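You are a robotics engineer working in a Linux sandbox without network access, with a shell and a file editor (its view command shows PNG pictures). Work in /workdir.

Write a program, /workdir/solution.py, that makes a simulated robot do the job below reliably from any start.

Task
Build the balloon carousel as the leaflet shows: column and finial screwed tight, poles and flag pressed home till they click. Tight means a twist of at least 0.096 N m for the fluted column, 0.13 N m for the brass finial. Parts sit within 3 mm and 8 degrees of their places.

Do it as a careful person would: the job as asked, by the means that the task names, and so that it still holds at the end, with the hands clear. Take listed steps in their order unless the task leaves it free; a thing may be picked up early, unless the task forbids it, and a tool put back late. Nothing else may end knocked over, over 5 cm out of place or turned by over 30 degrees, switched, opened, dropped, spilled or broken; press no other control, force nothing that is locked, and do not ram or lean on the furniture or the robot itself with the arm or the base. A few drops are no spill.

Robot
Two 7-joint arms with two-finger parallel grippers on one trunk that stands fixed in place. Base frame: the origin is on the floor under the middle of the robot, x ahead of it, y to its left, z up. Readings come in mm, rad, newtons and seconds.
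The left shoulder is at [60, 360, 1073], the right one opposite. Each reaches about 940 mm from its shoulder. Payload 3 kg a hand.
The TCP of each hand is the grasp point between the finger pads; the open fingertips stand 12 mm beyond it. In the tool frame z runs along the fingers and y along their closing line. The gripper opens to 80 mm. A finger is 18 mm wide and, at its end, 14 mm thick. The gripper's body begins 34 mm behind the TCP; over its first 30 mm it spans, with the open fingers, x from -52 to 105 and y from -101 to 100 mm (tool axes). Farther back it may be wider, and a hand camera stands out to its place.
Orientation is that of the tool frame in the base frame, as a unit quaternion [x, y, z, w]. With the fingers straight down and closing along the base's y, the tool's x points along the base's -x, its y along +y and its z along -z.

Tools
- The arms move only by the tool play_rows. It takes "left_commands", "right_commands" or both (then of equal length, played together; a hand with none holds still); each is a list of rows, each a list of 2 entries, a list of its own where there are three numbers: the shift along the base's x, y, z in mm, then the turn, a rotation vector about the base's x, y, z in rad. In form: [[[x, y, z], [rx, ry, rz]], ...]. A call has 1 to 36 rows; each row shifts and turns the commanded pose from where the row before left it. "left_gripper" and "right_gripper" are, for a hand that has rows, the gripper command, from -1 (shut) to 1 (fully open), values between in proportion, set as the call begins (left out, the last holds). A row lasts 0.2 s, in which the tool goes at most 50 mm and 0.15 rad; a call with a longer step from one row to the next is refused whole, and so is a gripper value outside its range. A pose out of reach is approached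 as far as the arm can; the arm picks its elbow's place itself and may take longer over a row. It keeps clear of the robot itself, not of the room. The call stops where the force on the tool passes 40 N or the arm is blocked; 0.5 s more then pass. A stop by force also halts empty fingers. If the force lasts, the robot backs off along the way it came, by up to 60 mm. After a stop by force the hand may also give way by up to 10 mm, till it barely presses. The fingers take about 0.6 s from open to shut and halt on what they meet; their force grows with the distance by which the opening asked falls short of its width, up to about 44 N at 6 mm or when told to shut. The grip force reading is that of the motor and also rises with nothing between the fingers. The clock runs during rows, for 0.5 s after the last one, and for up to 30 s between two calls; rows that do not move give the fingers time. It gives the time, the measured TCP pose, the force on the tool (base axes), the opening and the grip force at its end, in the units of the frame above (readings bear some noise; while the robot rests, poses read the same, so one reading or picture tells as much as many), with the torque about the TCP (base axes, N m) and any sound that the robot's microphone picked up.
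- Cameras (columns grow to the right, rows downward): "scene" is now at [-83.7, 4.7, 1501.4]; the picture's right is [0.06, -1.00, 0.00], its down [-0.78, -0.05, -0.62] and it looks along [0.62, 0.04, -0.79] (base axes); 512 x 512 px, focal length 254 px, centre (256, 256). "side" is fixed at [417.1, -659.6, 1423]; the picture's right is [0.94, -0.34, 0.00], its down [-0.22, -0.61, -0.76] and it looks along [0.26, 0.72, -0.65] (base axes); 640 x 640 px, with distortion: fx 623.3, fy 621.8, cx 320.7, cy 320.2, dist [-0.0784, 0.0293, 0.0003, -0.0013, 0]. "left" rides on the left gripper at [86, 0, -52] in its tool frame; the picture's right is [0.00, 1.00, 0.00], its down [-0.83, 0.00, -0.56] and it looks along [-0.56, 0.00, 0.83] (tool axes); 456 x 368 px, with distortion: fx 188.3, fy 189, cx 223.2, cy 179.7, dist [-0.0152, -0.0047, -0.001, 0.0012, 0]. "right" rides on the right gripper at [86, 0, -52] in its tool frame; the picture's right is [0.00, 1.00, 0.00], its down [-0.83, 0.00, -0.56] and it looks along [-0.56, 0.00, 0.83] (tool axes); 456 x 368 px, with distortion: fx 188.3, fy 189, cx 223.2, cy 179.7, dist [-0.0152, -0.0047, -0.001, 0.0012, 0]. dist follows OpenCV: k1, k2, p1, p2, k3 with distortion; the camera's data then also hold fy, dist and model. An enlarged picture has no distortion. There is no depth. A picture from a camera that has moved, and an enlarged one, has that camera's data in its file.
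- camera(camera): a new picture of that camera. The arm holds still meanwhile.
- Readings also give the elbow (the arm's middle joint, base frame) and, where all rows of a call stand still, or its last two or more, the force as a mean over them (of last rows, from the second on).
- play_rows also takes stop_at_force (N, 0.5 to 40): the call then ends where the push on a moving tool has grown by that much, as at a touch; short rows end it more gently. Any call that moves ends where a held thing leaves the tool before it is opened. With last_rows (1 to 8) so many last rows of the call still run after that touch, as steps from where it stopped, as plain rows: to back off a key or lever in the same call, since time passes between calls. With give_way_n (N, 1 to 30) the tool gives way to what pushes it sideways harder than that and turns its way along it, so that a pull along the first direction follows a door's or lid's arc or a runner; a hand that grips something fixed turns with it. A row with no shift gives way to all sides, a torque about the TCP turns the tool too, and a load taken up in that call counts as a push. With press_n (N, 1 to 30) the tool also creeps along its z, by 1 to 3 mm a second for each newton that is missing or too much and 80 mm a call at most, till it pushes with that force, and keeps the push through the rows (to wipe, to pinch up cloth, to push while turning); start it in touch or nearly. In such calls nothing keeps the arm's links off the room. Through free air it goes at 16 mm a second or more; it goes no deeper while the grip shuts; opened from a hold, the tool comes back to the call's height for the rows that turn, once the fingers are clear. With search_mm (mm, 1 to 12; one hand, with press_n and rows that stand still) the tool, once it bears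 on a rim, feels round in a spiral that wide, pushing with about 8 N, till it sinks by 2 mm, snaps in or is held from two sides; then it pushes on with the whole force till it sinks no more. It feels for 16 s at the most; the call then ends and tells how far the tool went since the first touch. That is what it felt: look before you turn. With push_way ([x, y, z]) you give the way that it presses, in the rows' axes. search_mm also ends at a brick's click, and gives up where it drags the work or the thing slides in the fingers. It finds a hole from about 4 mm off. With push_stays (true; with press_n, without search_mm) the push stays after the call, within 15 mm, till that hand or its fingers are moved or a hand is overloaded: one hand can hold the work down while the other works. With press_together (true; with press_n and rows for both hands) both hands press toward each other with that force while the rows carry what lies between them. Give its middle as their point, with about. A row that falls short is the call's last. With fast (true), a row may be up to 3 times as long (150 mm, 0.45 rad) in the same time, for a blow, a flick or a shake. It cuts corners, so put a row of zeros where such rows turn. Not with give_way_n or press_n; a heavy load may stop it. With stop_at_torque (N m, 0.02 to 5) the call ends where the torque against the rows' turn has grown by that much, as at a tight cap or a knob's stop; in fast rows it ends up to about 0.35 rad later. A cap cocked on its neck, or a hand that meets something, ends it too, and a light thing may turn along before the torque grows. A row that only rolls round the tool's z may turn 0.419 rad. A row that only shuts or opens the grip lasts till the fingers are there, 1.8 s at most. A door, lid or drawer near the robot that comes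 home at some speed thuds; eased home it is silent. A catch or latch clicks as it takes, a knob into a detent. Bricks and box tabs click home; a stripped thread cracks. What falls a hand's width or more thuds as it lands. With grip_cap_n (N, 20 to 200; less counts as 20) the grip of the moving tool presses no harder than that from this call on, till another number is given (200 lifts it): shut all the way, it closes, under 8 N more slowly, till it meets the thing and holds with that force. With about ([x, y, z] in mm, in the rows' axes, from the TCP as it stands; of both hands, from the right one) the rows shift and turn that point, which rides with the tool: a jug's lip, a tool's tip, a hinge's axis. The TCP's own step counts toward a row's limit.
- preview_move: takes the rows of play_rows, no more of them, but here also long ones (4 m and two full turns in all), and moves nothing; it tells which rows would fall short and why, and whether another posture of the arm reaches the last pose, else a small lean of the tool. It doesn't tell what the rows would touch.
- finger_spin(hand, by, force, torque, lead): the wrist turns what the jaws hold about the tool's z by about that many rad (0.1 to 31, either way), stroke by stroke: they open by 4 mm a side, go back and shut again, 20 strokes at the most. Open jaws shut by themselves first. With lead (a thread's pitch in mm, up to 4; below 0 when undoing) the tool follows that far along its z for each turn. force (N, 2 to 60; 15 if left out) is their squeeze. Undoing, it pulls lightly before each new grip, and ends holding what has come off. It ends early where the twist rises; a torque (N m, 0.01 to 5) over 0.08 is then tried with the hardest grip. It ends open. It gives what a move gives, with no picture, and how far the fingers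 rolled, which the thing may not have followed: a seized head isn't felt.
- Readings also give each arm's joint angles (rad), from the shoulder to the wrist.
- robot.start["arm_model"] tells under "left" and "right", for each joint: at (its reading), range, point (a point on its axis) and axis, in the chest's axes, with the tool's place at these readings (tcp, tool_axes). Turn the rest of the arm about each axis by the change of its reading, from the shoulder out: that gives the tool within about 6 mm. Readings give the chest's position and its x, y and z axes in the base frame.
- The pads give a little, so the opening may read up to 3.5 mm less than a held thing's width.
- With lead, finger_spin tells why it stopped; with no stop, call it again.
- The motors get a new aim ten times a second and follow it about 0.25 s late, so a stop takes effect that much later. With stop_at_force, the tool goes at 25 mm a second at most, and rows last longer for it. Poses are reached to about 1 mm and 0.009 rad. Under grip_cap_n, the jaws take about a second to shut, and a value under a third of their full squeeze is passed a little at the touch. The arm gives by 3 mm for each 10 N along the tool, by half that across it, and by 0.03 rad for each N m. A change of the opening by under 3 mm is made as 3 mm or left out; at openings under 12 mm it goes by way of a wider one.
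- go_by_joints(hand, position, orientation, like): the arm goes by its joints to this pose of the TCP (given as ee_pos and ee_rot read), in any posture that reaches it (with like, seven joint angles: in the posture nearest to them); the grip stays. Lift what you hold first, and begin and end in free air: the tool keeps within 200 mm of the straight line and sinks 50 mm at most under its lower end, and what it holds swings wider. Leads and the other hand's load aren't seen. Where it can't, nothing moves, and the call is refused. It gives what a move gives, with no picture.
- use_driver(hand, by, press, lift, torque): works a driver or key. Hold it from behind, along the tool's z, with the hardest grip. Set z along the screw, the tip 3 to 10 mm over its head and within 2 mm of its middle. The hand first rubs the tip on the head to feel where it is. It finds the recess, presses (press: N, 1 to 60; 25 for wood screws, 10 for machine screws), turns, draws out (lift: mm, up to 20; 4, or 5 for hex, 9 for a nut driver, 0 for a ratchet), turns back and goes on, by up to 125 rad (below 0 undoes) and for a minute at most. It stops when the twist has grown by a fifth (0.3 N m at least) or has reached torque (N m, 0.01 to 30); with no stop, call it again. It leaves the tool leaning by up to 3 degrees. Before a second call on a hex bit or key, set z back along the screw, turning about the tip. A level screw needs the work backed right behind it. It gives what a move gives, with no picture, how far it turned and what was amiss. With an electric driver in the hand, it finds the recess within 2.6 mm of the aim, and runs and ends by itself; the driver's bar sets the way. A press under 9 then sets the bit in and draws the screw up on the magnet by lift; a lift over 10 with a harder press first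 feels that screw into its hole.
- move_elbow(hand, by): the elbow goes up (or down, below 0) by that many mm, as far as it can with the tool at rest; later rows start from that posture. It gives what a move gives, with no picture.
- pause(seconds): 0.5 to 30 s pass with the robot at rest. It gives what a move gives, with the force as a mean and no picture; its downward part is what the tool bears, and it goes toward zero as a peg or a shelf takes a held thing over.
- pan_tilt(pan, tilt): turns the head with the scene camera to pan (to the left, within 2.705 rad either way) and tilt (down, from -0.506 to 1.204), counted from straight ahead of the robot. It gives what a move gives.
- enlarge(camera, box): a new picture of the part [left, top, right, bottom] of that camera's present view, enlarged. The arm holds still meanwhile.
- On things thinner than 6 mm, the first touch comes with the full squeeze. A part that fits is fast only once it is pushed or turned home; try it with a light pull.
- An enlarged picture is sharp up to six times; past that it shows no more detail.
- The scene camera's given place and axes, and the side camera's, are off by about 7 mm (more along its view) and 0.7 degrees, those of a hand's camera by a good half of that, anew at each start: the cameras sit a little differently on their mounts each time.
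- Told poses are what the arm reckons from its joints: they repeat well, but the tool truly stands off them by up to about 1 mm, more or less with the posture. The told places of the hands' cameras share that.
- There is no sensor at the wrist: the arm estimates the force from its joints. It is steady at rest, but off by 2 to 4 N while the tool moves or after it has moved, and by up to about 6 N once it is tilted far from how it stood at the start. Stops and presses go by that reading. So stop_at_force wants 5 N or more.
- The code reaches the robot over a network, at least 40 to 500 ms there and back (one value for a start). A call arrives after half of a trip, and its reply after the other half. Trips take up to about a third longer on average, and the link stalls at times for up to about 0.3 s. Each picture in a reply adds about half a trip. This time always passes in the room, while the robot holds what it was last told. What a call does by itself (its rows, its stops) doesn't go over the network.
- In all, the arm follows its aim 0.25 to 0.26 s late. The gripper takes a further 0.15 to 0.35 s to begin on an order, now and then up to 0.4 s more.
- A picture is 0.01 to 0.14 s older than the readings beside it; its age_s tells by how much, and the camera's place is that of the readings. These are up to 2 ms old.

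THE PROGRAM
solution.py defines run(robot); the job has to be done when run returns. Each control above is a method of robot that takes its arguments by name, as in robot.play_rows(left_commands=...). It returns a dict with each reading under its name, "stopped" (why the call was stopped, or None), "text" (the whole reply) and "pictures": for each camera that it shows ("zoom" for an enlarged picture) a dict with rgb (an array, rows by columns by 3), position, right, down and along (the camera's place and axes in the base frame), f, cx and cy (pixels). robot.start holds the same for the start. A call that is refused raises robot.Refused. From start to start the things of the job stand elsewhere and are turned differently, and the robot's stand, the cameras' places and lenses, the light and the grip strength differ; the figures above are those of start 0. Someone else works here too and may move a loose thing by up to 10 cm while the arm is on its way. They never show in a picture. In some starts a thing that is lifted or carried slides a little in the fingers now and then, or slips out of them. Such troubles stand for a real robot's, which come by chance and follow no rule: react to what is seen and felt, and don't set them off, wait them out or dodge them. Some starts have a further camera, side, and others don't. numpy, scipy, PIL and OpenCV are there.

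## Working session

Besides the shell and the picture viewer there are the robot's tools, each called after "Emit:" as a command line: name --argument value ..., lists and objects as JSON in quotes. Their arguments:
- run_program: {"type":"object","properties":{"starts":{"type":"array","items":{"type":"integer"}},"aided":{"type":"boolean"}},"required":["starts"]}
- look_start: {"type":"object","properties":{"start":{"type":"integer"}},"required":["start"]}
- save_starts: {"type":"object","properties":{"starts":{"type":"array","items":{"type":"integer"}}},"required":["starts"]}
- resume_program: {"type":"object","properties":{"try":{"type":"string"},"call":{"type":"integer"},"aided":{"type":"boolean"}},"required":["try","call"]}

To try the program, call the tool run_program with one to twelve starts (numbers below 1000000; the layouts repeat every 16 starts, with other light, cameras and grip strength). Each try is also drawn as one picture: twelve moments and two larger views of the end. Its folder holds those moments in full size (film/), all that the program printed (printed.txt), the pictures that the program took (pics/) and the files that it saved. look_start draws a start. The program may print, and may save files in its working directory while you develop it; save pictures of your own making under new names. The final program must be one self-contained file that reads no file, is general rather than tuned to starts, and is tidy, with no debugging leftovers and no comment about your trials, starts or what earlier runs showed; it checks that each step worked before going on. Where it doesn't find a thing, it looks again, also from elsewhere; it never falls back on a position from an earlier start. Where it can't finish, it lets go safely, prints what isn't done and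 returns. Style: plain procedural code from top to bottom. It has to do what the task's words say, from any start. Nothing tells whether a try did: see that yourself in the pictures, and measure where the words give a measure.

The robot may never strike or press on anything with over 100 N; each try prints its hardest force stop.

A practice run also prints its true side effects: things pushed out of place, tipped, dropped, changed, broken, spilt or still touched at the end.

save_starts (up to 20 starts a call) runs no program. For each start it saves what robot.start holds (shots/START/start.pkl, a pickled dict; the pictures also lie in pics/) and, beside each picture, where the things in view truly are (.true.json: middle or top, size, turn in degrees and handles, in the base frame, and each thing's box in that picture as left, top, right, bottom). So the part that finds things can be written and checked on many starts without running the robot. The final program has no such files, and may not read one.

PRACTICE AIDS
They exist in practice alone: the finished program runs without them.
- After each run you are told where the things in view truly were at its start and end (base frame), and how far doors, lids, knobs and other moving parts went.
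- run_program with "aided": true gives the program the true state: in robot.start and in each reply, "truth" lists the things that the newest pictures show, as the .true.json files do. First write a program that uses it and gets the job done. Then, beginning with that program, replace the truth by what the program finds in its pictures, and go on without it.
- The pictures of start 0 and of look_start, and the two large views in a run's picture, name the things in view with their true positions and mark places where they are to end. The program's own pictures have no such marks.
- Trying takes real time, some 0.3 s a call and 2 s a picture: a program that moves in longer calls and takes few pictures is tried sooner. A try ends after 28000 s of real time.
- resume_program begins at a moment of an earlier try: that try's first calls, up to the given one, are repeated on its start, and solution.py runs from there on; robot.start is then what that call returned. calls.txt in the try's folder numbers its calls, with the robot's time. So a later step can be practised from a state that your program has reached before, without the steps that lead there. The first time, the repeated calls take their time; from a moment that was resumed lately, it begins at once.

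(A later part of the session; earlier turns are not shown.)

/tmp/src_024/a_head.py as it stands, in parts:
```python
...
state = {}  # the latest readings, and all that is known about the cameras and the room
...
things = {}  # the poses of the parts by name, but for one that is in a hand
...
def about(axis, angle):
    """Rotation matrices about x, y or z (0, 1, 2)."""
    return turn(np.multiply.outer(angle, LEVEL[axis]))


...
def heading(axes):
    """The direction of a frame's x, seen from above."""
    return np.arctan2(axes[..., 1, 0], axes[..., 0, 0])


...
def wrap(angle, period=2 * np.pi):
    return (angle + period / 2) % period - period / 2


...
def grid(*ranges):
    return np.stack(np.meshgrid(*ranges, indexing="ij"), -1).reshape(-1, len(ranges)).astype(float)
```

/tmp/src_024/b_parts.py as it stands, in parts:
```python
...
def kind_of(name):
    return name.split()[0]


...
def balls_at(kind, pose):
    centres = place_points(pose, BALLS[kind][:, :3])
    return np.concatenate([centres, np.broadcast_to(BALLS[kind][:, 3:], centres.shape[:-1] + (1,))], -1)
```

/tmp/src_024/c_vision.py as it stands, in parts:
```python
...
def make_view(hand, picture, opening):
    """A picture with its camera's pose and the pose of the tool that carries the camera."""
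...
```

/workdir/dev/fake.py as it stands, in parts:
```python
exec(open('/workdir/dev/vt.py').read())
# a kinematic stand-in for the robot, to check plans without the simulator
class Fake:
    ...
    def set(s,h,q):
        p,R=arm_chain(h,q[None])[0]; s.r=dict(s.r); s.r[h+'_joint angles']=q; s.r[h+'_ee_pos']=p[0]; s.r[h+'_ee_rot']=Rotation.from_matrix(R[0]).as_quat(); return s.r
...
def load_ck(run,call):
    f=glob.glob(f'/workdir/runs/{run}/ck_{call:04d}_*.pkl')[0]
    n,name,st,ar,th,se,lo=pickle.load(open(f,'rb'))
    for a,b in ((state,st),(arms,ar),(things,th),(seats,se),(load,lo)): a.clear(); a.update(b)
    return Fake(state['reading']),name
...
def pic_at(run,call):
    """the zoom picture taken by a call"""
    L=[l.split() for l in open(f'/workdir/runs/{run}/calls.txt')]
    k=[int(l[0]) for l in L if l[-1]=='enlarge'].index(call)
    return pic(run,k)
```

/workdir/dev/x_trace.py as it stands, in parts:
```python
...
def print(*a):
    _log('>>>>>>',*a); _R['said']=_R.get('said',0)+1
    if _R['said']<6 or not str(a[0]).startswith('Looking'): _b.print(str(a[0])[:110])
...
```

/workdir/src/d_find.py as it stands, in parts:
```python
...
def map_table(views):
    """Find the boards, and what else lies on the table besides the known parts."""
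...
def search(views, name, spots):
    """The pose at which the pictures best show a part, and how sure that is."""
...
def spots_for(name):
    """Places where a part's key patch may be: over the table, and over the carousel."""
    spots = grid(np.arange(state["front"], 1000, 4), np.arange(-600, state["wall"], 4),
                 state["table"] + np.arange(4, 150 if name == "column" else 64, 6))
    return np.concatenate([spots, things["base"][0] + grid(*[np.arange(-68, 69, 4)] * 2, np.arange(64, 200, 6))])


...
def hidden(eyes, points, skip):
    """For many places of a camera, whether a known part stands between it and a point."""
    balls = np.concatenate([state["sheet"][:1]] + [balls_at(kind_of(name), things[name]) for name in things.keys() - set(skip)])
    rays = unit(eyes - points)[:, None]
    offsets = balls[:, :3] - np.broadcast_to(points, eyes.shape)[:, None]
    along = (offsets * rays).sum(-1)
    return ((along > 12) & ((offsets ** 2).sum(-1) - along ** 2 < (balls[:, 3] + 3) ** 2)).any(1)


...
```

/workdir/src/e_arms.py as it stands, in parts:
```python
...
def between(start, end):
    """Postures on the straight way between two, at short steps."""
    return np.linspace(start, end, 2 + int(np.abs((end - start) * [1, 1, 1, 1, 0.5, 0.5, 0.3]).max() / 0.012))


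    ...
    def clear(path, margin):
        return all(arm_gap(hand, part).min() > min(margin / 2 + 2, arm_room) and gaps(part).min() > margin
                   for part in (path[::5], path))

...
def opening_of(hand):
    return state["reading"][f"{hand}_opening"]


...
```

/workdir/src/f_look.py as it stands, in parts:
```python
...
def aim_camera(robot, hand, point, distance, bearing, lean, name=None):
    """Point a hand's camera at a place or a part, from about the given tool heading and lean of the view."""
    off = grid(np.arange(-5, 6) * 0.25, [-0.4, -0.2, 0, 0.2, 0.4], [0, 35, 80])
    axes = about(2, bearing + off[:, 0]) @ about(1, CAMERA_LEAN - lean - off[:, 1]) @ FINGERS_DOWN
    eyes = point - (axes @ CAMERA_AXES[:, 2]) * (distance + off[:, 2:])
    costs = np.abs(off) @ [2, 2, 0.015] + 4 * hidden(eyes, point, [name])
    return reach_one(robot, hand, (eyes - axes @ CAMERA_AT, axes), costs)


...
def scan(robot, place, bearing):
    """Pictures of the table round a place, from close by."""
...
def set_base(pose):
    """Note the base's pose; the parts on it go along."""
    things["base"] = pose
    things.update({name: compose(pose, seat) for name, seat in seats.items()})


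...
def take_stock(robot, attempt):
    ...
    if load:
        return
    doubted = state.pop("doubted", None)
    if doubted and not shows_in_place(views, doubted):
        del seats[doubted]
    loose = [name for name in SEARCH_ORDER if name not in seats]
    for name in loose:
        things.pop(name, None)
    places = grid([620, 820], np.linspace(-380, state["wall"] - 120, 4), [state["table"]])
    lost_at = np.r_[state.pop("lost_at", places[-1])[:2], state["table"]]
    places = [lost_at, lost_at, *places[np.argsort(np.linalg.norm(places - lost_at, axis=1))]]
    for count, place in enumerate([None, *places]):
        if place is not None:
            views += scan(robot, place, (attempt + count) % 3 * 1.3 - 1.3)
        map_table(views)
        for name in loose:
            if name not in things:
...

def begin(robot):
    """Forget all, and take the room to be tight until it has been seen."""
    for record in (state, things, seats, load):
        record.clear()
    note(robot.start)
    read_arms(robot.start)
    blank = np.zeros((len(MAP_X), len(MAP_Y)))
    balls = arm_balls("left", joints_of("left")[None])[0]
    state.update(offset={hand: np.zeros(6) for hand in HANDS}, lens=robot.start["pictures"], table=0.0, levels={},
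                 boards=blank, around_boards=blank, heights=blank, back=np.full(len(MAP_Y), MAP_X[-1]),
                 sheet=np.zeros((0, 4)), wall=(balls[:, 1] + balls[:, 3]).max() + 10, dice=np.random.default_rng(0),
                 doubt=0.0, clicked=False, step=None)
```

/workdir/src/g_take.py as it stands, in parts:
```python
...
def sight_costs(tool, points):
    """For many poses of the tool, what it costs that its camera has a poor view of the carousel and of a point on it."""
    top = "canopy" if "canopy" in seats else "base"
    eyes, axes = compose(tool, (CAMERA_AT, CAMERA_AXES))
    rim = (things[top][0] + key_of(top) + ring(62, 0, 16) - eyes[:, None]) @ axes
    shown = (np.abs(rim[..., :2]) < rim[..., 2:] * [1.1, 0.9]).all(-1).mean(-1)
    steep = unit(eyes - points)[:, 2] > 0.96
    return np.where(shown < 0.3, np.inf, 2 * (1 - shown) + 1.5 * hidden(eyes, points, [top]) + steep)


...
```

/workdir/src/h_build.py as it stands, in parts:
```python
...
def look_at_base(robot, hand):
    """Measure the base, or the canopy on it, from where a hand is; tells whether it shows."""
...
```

```bash
cd /workdir && cat > /tmp/e3.py <<'EOF'
import sys; sys.path.insert(0,'/workdir/dev'); from ed import Ed
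with Ed('src/d_find.py') as e:
    e.rep('''    balls = np.concatenate([state["sheet"][:1]] + [balls_at(kind_of(name), things[name]) for name in things.keys() - set(skip)])
''','''    balls = np.concatenate([np.zeros((0, 4))] + [balls_at(kind_of(name), things[name]) for name in things.keys() - skip])
''')
with Ed('src/f_look.py') as e:
    e.rep('hidden(eyes, point, [name])','hidden(eyes, point, {name})')
    e.between('''    places = grid([620, 820]''','def begin','''    places = grid([620, 820], np.linspace(-380, state["wall"] - 120, 4))
    if "lost_at" in state:
        lost_at = state.pop("lost_at")[:2]
        places = [lost_at, lost_at, *places[np.argsort(np.linalg.norm(places - lost_at, axis=1))]]
    places, hinted = list(places), set()
    for count in range(12):
        map_table(views)
        for name in [name for name in loose if name not in things]:
            pose, sure = search(views, name, spots_for(name))
            if sure > max(0.46 - 0.015 * count, 0.35):
                things[name] = pose
            elif sure > 0.28 and name not in hinted:
                hinted.add(name)
                places.insert(0, pose[0][:2])
        if all(name in things for name in loose) or not places:
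            break
        views += scan(robot, np.r_[places.pop(0), state["table"]], (attempt + count) % 3 * 1.3 - 1.3)
    map_table(views)


''')
with Ed('src/g_take.py') as e:
    e.rep('hidden(eyes, points, [top])','hidden(eyes, points, {top})')
EOF
python3 /tmp/e3.py; cat > dev/t_head.py <<'EOF'
exec(open('/workdir/dev/fake.py').read())
import os,re
for s in map(int,sys.argv[1:]):
    run=f'024_start{s}'
    log=[l.split() for l in open(f'/workdir/runs/{run}/printed.txt') if 'look_at_base' in l and '-> None' in l]
    last=None
    for f in sorted(glob.glob(f'/workdir/runs/{run}/ck_*.pkl')):
        call=int(os.path.basename(f)[3:7]); r,name=load_ck(run,call); state['clicked']=False
        L=[l for l in log if int(l[1])<=call]
        if not L or call-int(L[-1][1])>1 or load: continue
        hand=L[-1][3]; p=pic_at(run,int(L[-1][1])); view=make_view(hand,p,opening_of(hand))
        snap=lambda *a:view
        base=things['base']; out=[]
        f0=fit; sups=[]
        def fit(*a,**k):
            r=f0(*a,**k); sups.append(r[1]); return r
        for d,sh in ((0,0),(0.1,0),(-0.25,3),(0.45,-4),(-0.5,11)):
            set_base((base[0]+[sh,0,0],about(2,d)@base[1])); sups.clear(); t0=time.time()
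            ok=look_at_base(r,hand)
            out.append(f"{'' if ok else 'FAIL '}{np.degrees(wrap(heading(things['base'][1])-heading(base[1]))):.1f}/{np.linalg.norm(things['base'][0]-base[0]):.1f}({max(sups):.2f},{min(sups):.2f})")
        fit=f0
        print(s,call,name,hand,*out,round(time.time()-t0,1))
EOF
(python3 dev/t_head.py 48 50 51 52 53 > /tmp/h1.txt 2>&1 &) ; python3 dev/t_head.py 54 55 57 58 59 > /tmp/h2.txt 2>&1; sleep 20; cat /tmp/h1.txt /tmp/h2.txt
```

```text
48 119 pole 1 left 0.0/0.0(0.86,0.86) 0.0/0.0(0.86,0.71) -0.0/0.0(0.86,0.65) -0.0/0.0(0.86,0.64) -0.0/0.0(0.85,0.19) 0.2
48 153 pole 2 right -0.0/0.0(0.85,0.85) -0.0/0.0(0.85,0.62) 0.0/0.0(0.85,0.60) 0.0/0.0(0.85,0.56) 0.0/0.0(0.82,0.09) 0.2
48 181 pole 3 right 0.0/0.0(0.80,0.80) -0.0/0.0(0.78,0.58) -0.0/0.0(0.74,0.53) 0.0/0.0(0.72,0.54) -0.0/0.0(0.67,0.08) 0.2
48 211 pole 4 right -0.0/0.0(0.83,0.83) -0.0/0.0(0.80,0.65) 0.0/0.0(0.73,0.63) -0.0/0.0(0.70,0.58) 0.0/0.1(0.64,0.09) 0.2
48 271 balloon red right 0.0/0.0(0.87,0.87) -0.2/0.0(0.78,0.73) -16.7/0.0(0.67,0.67) -0.0/0.0(0.65,0.62) -0.1/0.0(0.62,0.08) 0.2
48 296 balloon blue right 0.0/0.0(0.82,0.82) 2.1/0.0(0.77,0.75) -15.5/0.0(0.68,0.64) 1.9/0.0(0.61,0.55) 0.1/0.0(0.62,0.14) 0.2
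50 122 pole 1 left -0.0/0.0(0.88,0.88) -0.0/0.0(0.88,0.68) -0.0/0.0(0.88,0.64) -0.0/0.0(0.87,0.66) 0.0/0.0(0.87,0.16) 0.2
50 152 pole 2 right -0.0/0.0(0.87,0.87) -0.0/0.0(0.87,0.65) -0.0/0.0(0.86,0.60) -0.0/0.0(0.85,0.56) -0.0/0.0(0.80,0.09) 0.2
50 179 pole 3 right 0.0/0.0(0.90,0.90) -0.1/0.0(0.87,0.66) -0.0/0.0(0.82,0.59) 0.0/0.0(0.82,0.61) 0.0/0.0(0.79,0.07) 0.2
50 209 pole 4 right 0.0/0.0(0.81,0.81) -0.1/0.0(0.75,0.65) -0.1/0.0(0.66,0.59) -0.0/0.0(0.66,0.54) -0.1/0.1(0.61,0.13) 0.2
50 241 balloon red left -0.0/0.0(0.79,0.79) 2.2/0.0(0.74,0.71) -1.7/0.1(0.62,0.61) -1.5/0.0(0.56,0.56) -1.3/0.2(0.52,0.09) 0.2
50 269 balloon blue right 0.0/0.0(0.87,0.87) 1.7/0.0(0.81,0.76) 0.1/0.0(0.65,0.63) 24.3/0.1(0.60,0.58) 0.0/0.0(0.57,0.11) 0.2
50 297 balloon yellow left 0.0/0.0(0.78,0.78) 2.7/0.0(0.77,0.67) -15.9/0.0(0.63,0.63) -0.1/0.0(0.61,0.59) 1.3/0.0(0.62,0.11) 0.2
50 327 balloon green right 0.0/0.0(0.81,0.81) 1.8/0.6(0.71,0.68) -16.9/0.1(0.59,0.57) FAIL 25.8/4.0(0.38,0.38) -29.7/0.2(0.46,0.13) 0.2
50 353 canopy right 0.0/0.0(0.85,0.85) -0.1/0.0(0.79,0.74) -7.5/0.0(0.77,0.74) 28.1/0.0(0.67,0.67) -15.0/0.0(0.69,0.11) 0.3
50 398 finial left 0.0/0.0(0.75,0.75) -0.1/0.0(0.74,0.64) 0.1/0.0(0.73,0.61) 0.0/0.0(0.72,0.60) 0.0/0.0(0.72,0.10) 0.4
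50 484 flag left 0.1/0.0(0.73,0.58) 4.2/0.0(0.63,0.57) -13.3/0.0(0.60,0.60) 0.1/0.0(0.71,0.59) 0.1/0.0(0.69,0.11) 0.4
51 72 column left -0.0/0.0(0.90,0.90) -0.0/0.0(0.90,0.59) -0.0/0.0(0.90,0.56) -0.0/0.0(0.90,0.61) -0.0/0.0(0.90,0.10) 0.2
51 137 pole 1 left -0.0/0.0(0.86,0.86) -0.0/0.0(0.86,0.71) -0.0/0.0(0.86,0.66) -0.0/0.0(0.86,0.62) 0.0/0.0(0.85,0.16) 0.2
51 166 pole 2 right -0.0/0.0(0.87,0.87) -0.0/0.0(0.87,0.65) -0.0/0.0(0.87,0.61) 0.0/0.0(0.87,0.59) -0.0/0.0(0.84,0.09) 0.2
51 196 pole 3 right -0.0/0.0(0.86,0.86) -0.0/0.0(0.83,0.65) 0.1/0.0(0.79,0.61) 0.0/0.0(0.78,0.59) 0.0/0.0(0.72,0.09) 0.2
51 221 pole 4 left -0.0/0.0(0.83,0.83) -0.2/0.0(0.79,0.64) -0.0/0.0(0.70,0.59) 0.0/0.0(0.71,0.60) -0.0/0.1(0.66,0.10) 0.2
51 265 balloon red right 0.0/0.0(0.88,0.88) 1.8/0.0(0.82,0.74) -15.6/0.0(0.73,0.71) 1.6/0.0(0.65,0.61) 1.6/0.0(0.65,0.13) 0.2
51 288 balloon blue right 0.0/0.0(0.83,0.83) 1.7/0.1(0.76,0.74) -15.0/0.1(0.67,0.61) 1.7/0.0(0.62,0.56) 1.6/0.0(0.56,0.15) 0.2
51 317 balloon yellow right 0.0/0.0(0.80,0.80) 1.9/0.1(0.74,0.74) 0.0/0.1(0.58,0.56) -0.0/0.1(0.57,0.53) 0.0/0.1(0.53,0.11) 0.2
51 343 balloon green right -0.0/0.0(0.87,0.87) 0.2/0.0(0.74,0.71) -0.2/0.1(0.60,0.59) 25.4/0.3(0.63,0.54) -0.2/0.2(0.46,0.11) 0.2
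51 374 canopy right 0.0/0.0(0.82,0.82) 0.6/0.0(0.70,0.68) -14.3/0.1(0.71,0.49) FAIL 25.8/4.0(0.37,0.22) -30.6/0.4(0.40,0.18) 0.1
51 397 finial left -0.0/0.0(0.77,0.77) -0.1/0.0(0.76,0.66) -0.0/0.0(0.76,0.63) -0.0/0.0(0.76,0.62) -0.0/0.0(0.75,0.12) 0.4
51 475 flag left 0.0/0.0(0.76,0.76) -0.0/0.0(0.75,0.67) 0.0/0.0(0.73,0.61) 0.0/0.0(0.74,0.62) 0.0/0.0(0.70,0.13) 0.4
52 64 column right 0.0/0.0(0.80,0.80) 0.0/0.0(0.80,0.56) 0.0/0.0(0.80,0.48) 0.0/0.0(0.80,0.56) 0.0/0.0(0.80,0.14) 0.2
52 137 pole 1 left -0.0/0.0(0.84,0.84) -0.0/0.0(0.84,0.66) -0.0/0.0(0.84,0.62) -0.0/0.0(0.84,0.65) -0.0/0.0(0.84,0.18) 0.2
52 165 pole 2 right 0.0/0.0(0.85,0.85) 0.0/0.0(0.85,0.63) 0.0/0.0(0.85,0.59) 0.0/0.0(0.85,0.56) 0.0/0.0(0.84,0.09) 0.2
52 202 pole 3 right -0.0/0.0(0.83,0.83) -0.0/0.0(0.81,0.63) 0.0/0.0(0.76,0.58) -0.0/0.0(0.75,0.56) -0.0/0.0(0.67,0.10) 0.2
52 225 pole 4 right 0.0/0.0(0.73,0.73) -0.0/0.0(0.69,0.57) -0.1/0.0(0.60,0.53) 0.0/0.0(0.61,0.46) -0.0/0.1(0.59,0.11) 0.2
52 252 balloon red left -0.0/0.0(0.76,0.76) 2.1/0.0(0.72,0.72) 0.1/0.0(0.63,0.57) -0.1/0.0(0.57,0.54) 0.1/0.0(0.52,0.12) 0.2
52 280 balloon blue right -0.0/0.0(0.84,0.84) -0.2/0.0(0.77,0.69) -1.6/0.0(0.65,0.60) 25.2/0.1(0.63,0.56) -1.6/0.0(0.62,0.10) 0.2
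52 301 balloon yellow right -0.0/0.0(0.88,0.88) -0.0/0.0(0.82,0.79) 0.0/0.0(0.75,0.71) 26.5/0.0(0.70,0.68) -2.1/0.0(0.71,0.09) 0.2
52 386 balloon green right -0.0/0.0(0.80,0.80) 1.6/0.0(0.72,0.66) -15.2/0.1(0.59,0.50) 27.7/0.1(0.49,0.42) 0.0/0.1(0.48,0.14) 0.2
52 413 canopy right 0.0/0.0(0.73,0.73) -0.1/0.1(0.62,0.58) -16.8/0.1(0.49,0.47) 0.2/0.4(0.41,0.35) FAIL -28.6/11.0(0.32,0.12) 0.2
52 441 finial left -0.0/0.0(0.72,0.72) -0.1/0.0(0.72,0.63) -0.0/0.0(0.70,0.60) -0.0/0.0(0.71,0.59) -0.0/0.0(0.71,0.10) 0.4
52 521 flag left 0.0/0.0(0.69,0.69) 4.3/0.0(0.59,0.59) -13.3/0.0(0.55,0.54) 0.0/0.0(0.68,0.57) 0.0/0.0(0.66,0.14) 0.4
53 70 column right -0.0/0.0(0.77,0.77) -0.0/0.0(0.77,0.60) -0.0/0.0(0.77,0.56) -0.0/0.0(0.77,0.54) -0.0/0.0(0.77,0.14) 0.3
53 148 pole 1 left -0.0/0.0(0.87,0.87) -0.0/0.0(0.87,0.71) -0.0/0.0(0.87,0.68) -0.0/0.0(0.87,0.61) -0.0/0.0(0.87,0.16) 0.2
53 370 pole 2 right -0.0/0.0(0.83,0.83) -0.0/0.0(0.83,0.61) -0.0/0.0(0.83,0.57) -0.0/0.0(0.83,0.54) 0.0/0.0(0.81,0.06) 0.2
53 441 pole 3 right -0.0/0.0(0.76,0.76) -0.0/0.0(0.74,0.62) 0.0/0.0(0.69,0.56) 0.0/0.0(0.68,0.53) -0.0/0.0(0.62,0.10) 0.2
53 481 pole 4 right 0.0/0.0(0.92,0.92) -0.1/0.0(0.89,0.70) 0.1/0.1(0.75,0.61) 0.1/0.1(0.74,0.57) 0.0/0.0(0.71,0.08) 0.2
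54 122 pole 1 left 0.0/0.0(0.87,0.87) 0.0/0.0(0.87,0.71) 0.0/0.0(0.87,0.65) 0.0/0.0(0.87,0.66) 0.0/0.0(0.84,0.11) 0.2
54 150 pole 2 right -0.0/0.0(0.80,0.80) -0.0/0.0(0.80,0.61) 0.0/0.0(0.80,0.56) 0.0/0.0(0.80,0.54) 0.0/0.0(0.77,0.10) 0.2
54 180 pole 3 right -0.0/0.0(0.80,0.80) -0.0/0.0(0.78,0.61) 0.0/0.0(0.72,0.55) -0.0/0.0(0.73,0.55) 0.0/0.0(0.70,0.11) 0.2
54 214 pole 4 right -0.0/0.0(0.75,0.75) -0.0/0.0(0.70,0.57) -0.1/0.0(0.62,0.56) -0.0/0.0(0.64,0.48) 1.8/0.0(0.54,0.09) 0.2
55 123 pole 1 left -0.0/0.0(0.88,0.88) -0.0/0.0(0.88,0.68) -0.0/0.0(0.88,0.67) -0.0/0.0(0.88,0.66) 0.0/0.0(0.87,0.17) 0.2
55 157 pole 2 right 0.0/0.0(0.85,0.85) 0.0/0.0(0.85,0.61) 0.0/0.0(0.83,0.58) -0.0/0.0(0.83,0.54) 0.0/0.0(0.74,0.09) 0.2
55 180 pole 3 right -0.0/0.0(0.85,0.85) -0.1/0.0(0.84,0.64) -0.0/0.0(0.78,0.60) 0.0/0.0(0.78,0.58) 0.0/0.0(0.77,0.08) 0.2
55 210 pole 4 right 0.0/0.0(0.75,0.75) 3.2/0.1(0.67,0.61) -0.0/0.1(0.63,0.58) 0.1/0.1(0.63,0.53) -0.0/0.1(0.59,0.15) 0.2
55 288 balloon red right 0.0/0.0(0.82,0.82) 2.1/0.0(0.76,0.69) -13.1/0.0(0.66,0.64) -0.0/0.0(0.63,0.61) 0.1/0.0(0.62,0.11) 0.2
55 316 balloon blue right 0.0/0.0(0.69,0.69) -0.5/0.0(0.66,0.60) -1.8/0.0(0.55,0.54) 26.2/0.0(0.52,0.52) -0.3/0.1(0.45,0.12) 0.2
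55 342 balloon yellow right -0.1/0.0(0.76,0.76) 1.9/0.1(0.72,0.65) 0.0/0.0(0.59,0.58) 22.9/0.1(0.56,0.54) -0.1/0.2(0.52,0.08) 0.2
55 371 balloon green left -0.0/0.0(0.85,0.85) -0.2/0.0(0.77,0.72) -14.2/0.1(0.62,0.60) 24.8/0.1(0.59,0.49) -28.2/0.0(0.53,0.15) 0.2
55 404 canopy right -0.0/0.0(0.82,0.82) -0.7/0.0(0.70,0.67) -16.9/0.0(0.56,0.51) 24.8/0.1(0.50,0.32) FAIL -28.6/11.0(0.35,0.15) 0.2
55 476 finial right 0.0/0.1(0.73,0.73) 4.7/0.1(0.61,0.61) 0.0/0.1(0.72,0.60) 0.0/0.1(0.72,0.58) 0.0/0.1(0.71,0.10) 0.4
55 565 flag left -0.0/0.0(0.76,0.76) -0.2/0.0(0.74,0.67) -0.0/0.0(0.75,0.63) -0.0/0.0(0.74,0.63) -0.0/0.0(0.74,0.11) 0.4
57 64 column right -0.0/0.0(0.83,0.83) -0.0/0.0(0.83,0.64) -0.0/0.0(0.83,0.60) -0.0/0.0(0.83,0.58) -0.0/0.0(0.83,0.15) 0.3
57 147 pole 1 left -0.0/0.0(0.87,0.87) -0.0/0.0(0.87,0.70) -0.0/0.0(0.87,0.70) -0.0/0.0(0.87,0.64) 0.0/0.0(0.87,0.18) 0.2
57 179 pole 2 right -0.0/0.0(0.85,0.85) -0.0/0.0(0.85,0.62) 0.0/0.0(0.84,0.59) 0.0/0.0(0.84,0.55) 0.0/0.0(0.81,0.08) 0.2
57 206 pole 3 right 0.0/0.0(0.84,0.84) -0.0/0.0(0.82,0.64) 0.0/0.0(0.76,0.59) 0.0/0.0(0.76,0.56) 0.0/0.0(0.69,0.08) 0.2
57 236 pole 4 right 0.0/0.0(0.85,0.85) 0.0/0.0(0.81,0.66) -0.0/0.0(0.71,0.61) 0.0/0.0(0.74,0.56) 0.0/0.0(0.72,0.10) 0.2
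57 268 balloon red right -0.0/0.0(0.84,0.84) 2.2/0.0(0.75,0.73) 0.0/0.0(0.65,0.58) -0.0/0.0(0.61,0.60) -1.8/0.0(0.53,0.10) 0.2
57 294 balloon blue right 0.0/0.0(0.85,0.85) -0.1/0.0(0.81,0.76) -14.6/0.0(0.72,0.70) -0.1/0.0(0.75,0.67) 0.0/0.0(0.66,0.12) 0.3
57 321 balloon yellow right 0.0/0.0(0.72,0.72) 1.9/0.0(0.68,0.63) -14.4/0.1(0.57,0.52) 1.9/0.1(0.51,0.48) -29.5/0.1(0.47,0.12) 0.2
57 346 balloon green right 0.0/0.0(0.82,0.82) 2.1/0.1(0.76,0.74) -14.2/0.1(0.65,0.64) 26.3/0.1(0.64,0.48) -1.8/0.1(0.53,0.11) 0.2
57 374 canopy right -0.0/0.0(0.80,0.80) 1.5/0.0(0.73,0.73) -16.7/0.0(0.61,0.55) FAIL 25.8/4.0(0.38,0.35) 0.1/0.1(0.40,0.13) 0.2
57 406 finial left -0.0/0.0(0.78,0.78) -0.1/0.0(0.77,0.67) -0.0/0.0(0.76,0.64) -0.0/0.0(0.77,0.63) -0.0/0.0(0.76,0.13) 0.4
57 643 flag left 0.0/0.0(0.80,0.80) -0.1/0.0(0.79,0.70) 0.0/0.0(0.78,0.65) -0.0/0.0(0.77,0.66) 0.0/0.0(0.77,0.11) 0.4
58 66 column right -13.5/0.1(0.74,0.54) -13.5/0.1(0.74,0.54) -13.5/0.1(0.74,0.74) -7.6/0.0(0.59,0.52) -13.5/0.1(0.74,0.16) 0.2
58 140 pole 1 left 0.0/0.0(0.90,0.90) 0.0/0.0(0.90,0.72) 0.0/0.0(0.89,0.66) -0.0/0.0(0.89,0.69) 0.0/0.0(0.88,0.17) 0.2
58 175 pole 2 right -0.0/0.0(0.87,0.87) 0.0/0.0(0.87,0.63) 0.0/0.0(0.87,0.59) 0.0/0.0(0.87,0.56) 0.0/0.0(0.86,0.07) 0.2
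58 208 pole 3 right -0.0/0.0(0.88,0.88) -0.0/0.0(0.86,0.67) 0.0/0.0(0.81,0.61) -0.0/0.0(0.80,0.59) -0.0/0.0(0.73,0.10) 0.2
58 234 pole 4 right -0.0/0.0(0.82,0.82) 0.0/0.0(0.78,0.67) -0.2/0.0(0.69,0.63) 0.5/0.1(0.65,0.55) -0.0/0.0(0.70,0.13) 0.2
58 264 balloon red left 0.0/0.0(0.83,0.83) 2.1/0.0(0.78,0.76) -1.6/0.0(0.67,0.61) -1.6/0.1(0.58,0.57) -1.5/0.0(0.57,0.11) 0.2
58 296 balloon blue right -0.0/0.0(0.86,0.86) -0.4/0.0(0.78,0.76) -1.5/0.0(0.68,0.65) 26.9/0.0(0.66,0.60) -1.5/0.1(0.65,0.10) 0.2
58 320 balloon yellow right -0.0/0.0(0.85,0.85) -0.0/0.0(0.77,0.65) 0.1/0.0(0.66,0.63) 26.1/0.1(0.59,0.57) 0.0/0.1(0.65,0.07) 0.2
58 355 balloon green right 0.0/0.0(0.84,0.84) 1.9/0.0(0.77,0.76) -13.0/0.0(0.64,0.61) 25.4/0.1(0.51,0.44) -29.7/0.1(0.46,0.16) 0.2
58 382 canopy right -0.0/0.0(0.82,0.82) 2.0/0.0(0.74,0.73) -16.3/0.0(0.63,0.57) FAIL 25.8/4.0(0.36,0.30) FAIL -28.6/11.0(0.38,0.15) 0.2
58 401 finial right -0.0/0.8(0.70,0.70) -0.1/0.8(0.69,0.62) 0.0/0.8(0.69,0.58) -0.0/0.8(0.70,0.58) -0.0/0.8(0.69,0.09) 0.4
59 123 pole 1 left 0.0/0.0(0.90,0.90) 0.0/0.0(0.90,0.74) 0.0/0.0(0.90,0.71) 0.0/0.0(0.90,0.65) 0.0/0.0(0.90,0.17) 0.2
59 155 pole 2 right 0.0/0.0(0.82,0.82) 0.0/0.0(0.82,0.62) 0.0/0.0(0.82,0.57) 0.0/0.0(0.82,0.56) 0.0/0.0(0.80,0.10) 0.2
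59 184 pole 3 right 0.0/0.0(0.88,0.88) 0.0/0.0(0.86,0.66) 0.0/0.0(0.82,0.57) 0.0/0.0(0.79,0.60) 0.0/0.0(0.73,0.09) 0.2
59 214 pole 4 right -0.0/0.0(0.84,0.84) 0.0/0.0(0.81,0.68) -0.1/0.0(0.73,0.64) 0.0/0.0(0.71,0.59) 0.0/0.0(0.65,0.10) 0.2
59 244 balloon red right -0.0/0.0(0.88,0.88) 1.8/0.0(0.81,0.73) -14.1/0.0(0.69,0.66) 1.8/0.0(0.62,0.59) 1.8/0.0(0.60,0.08) 0.2
```

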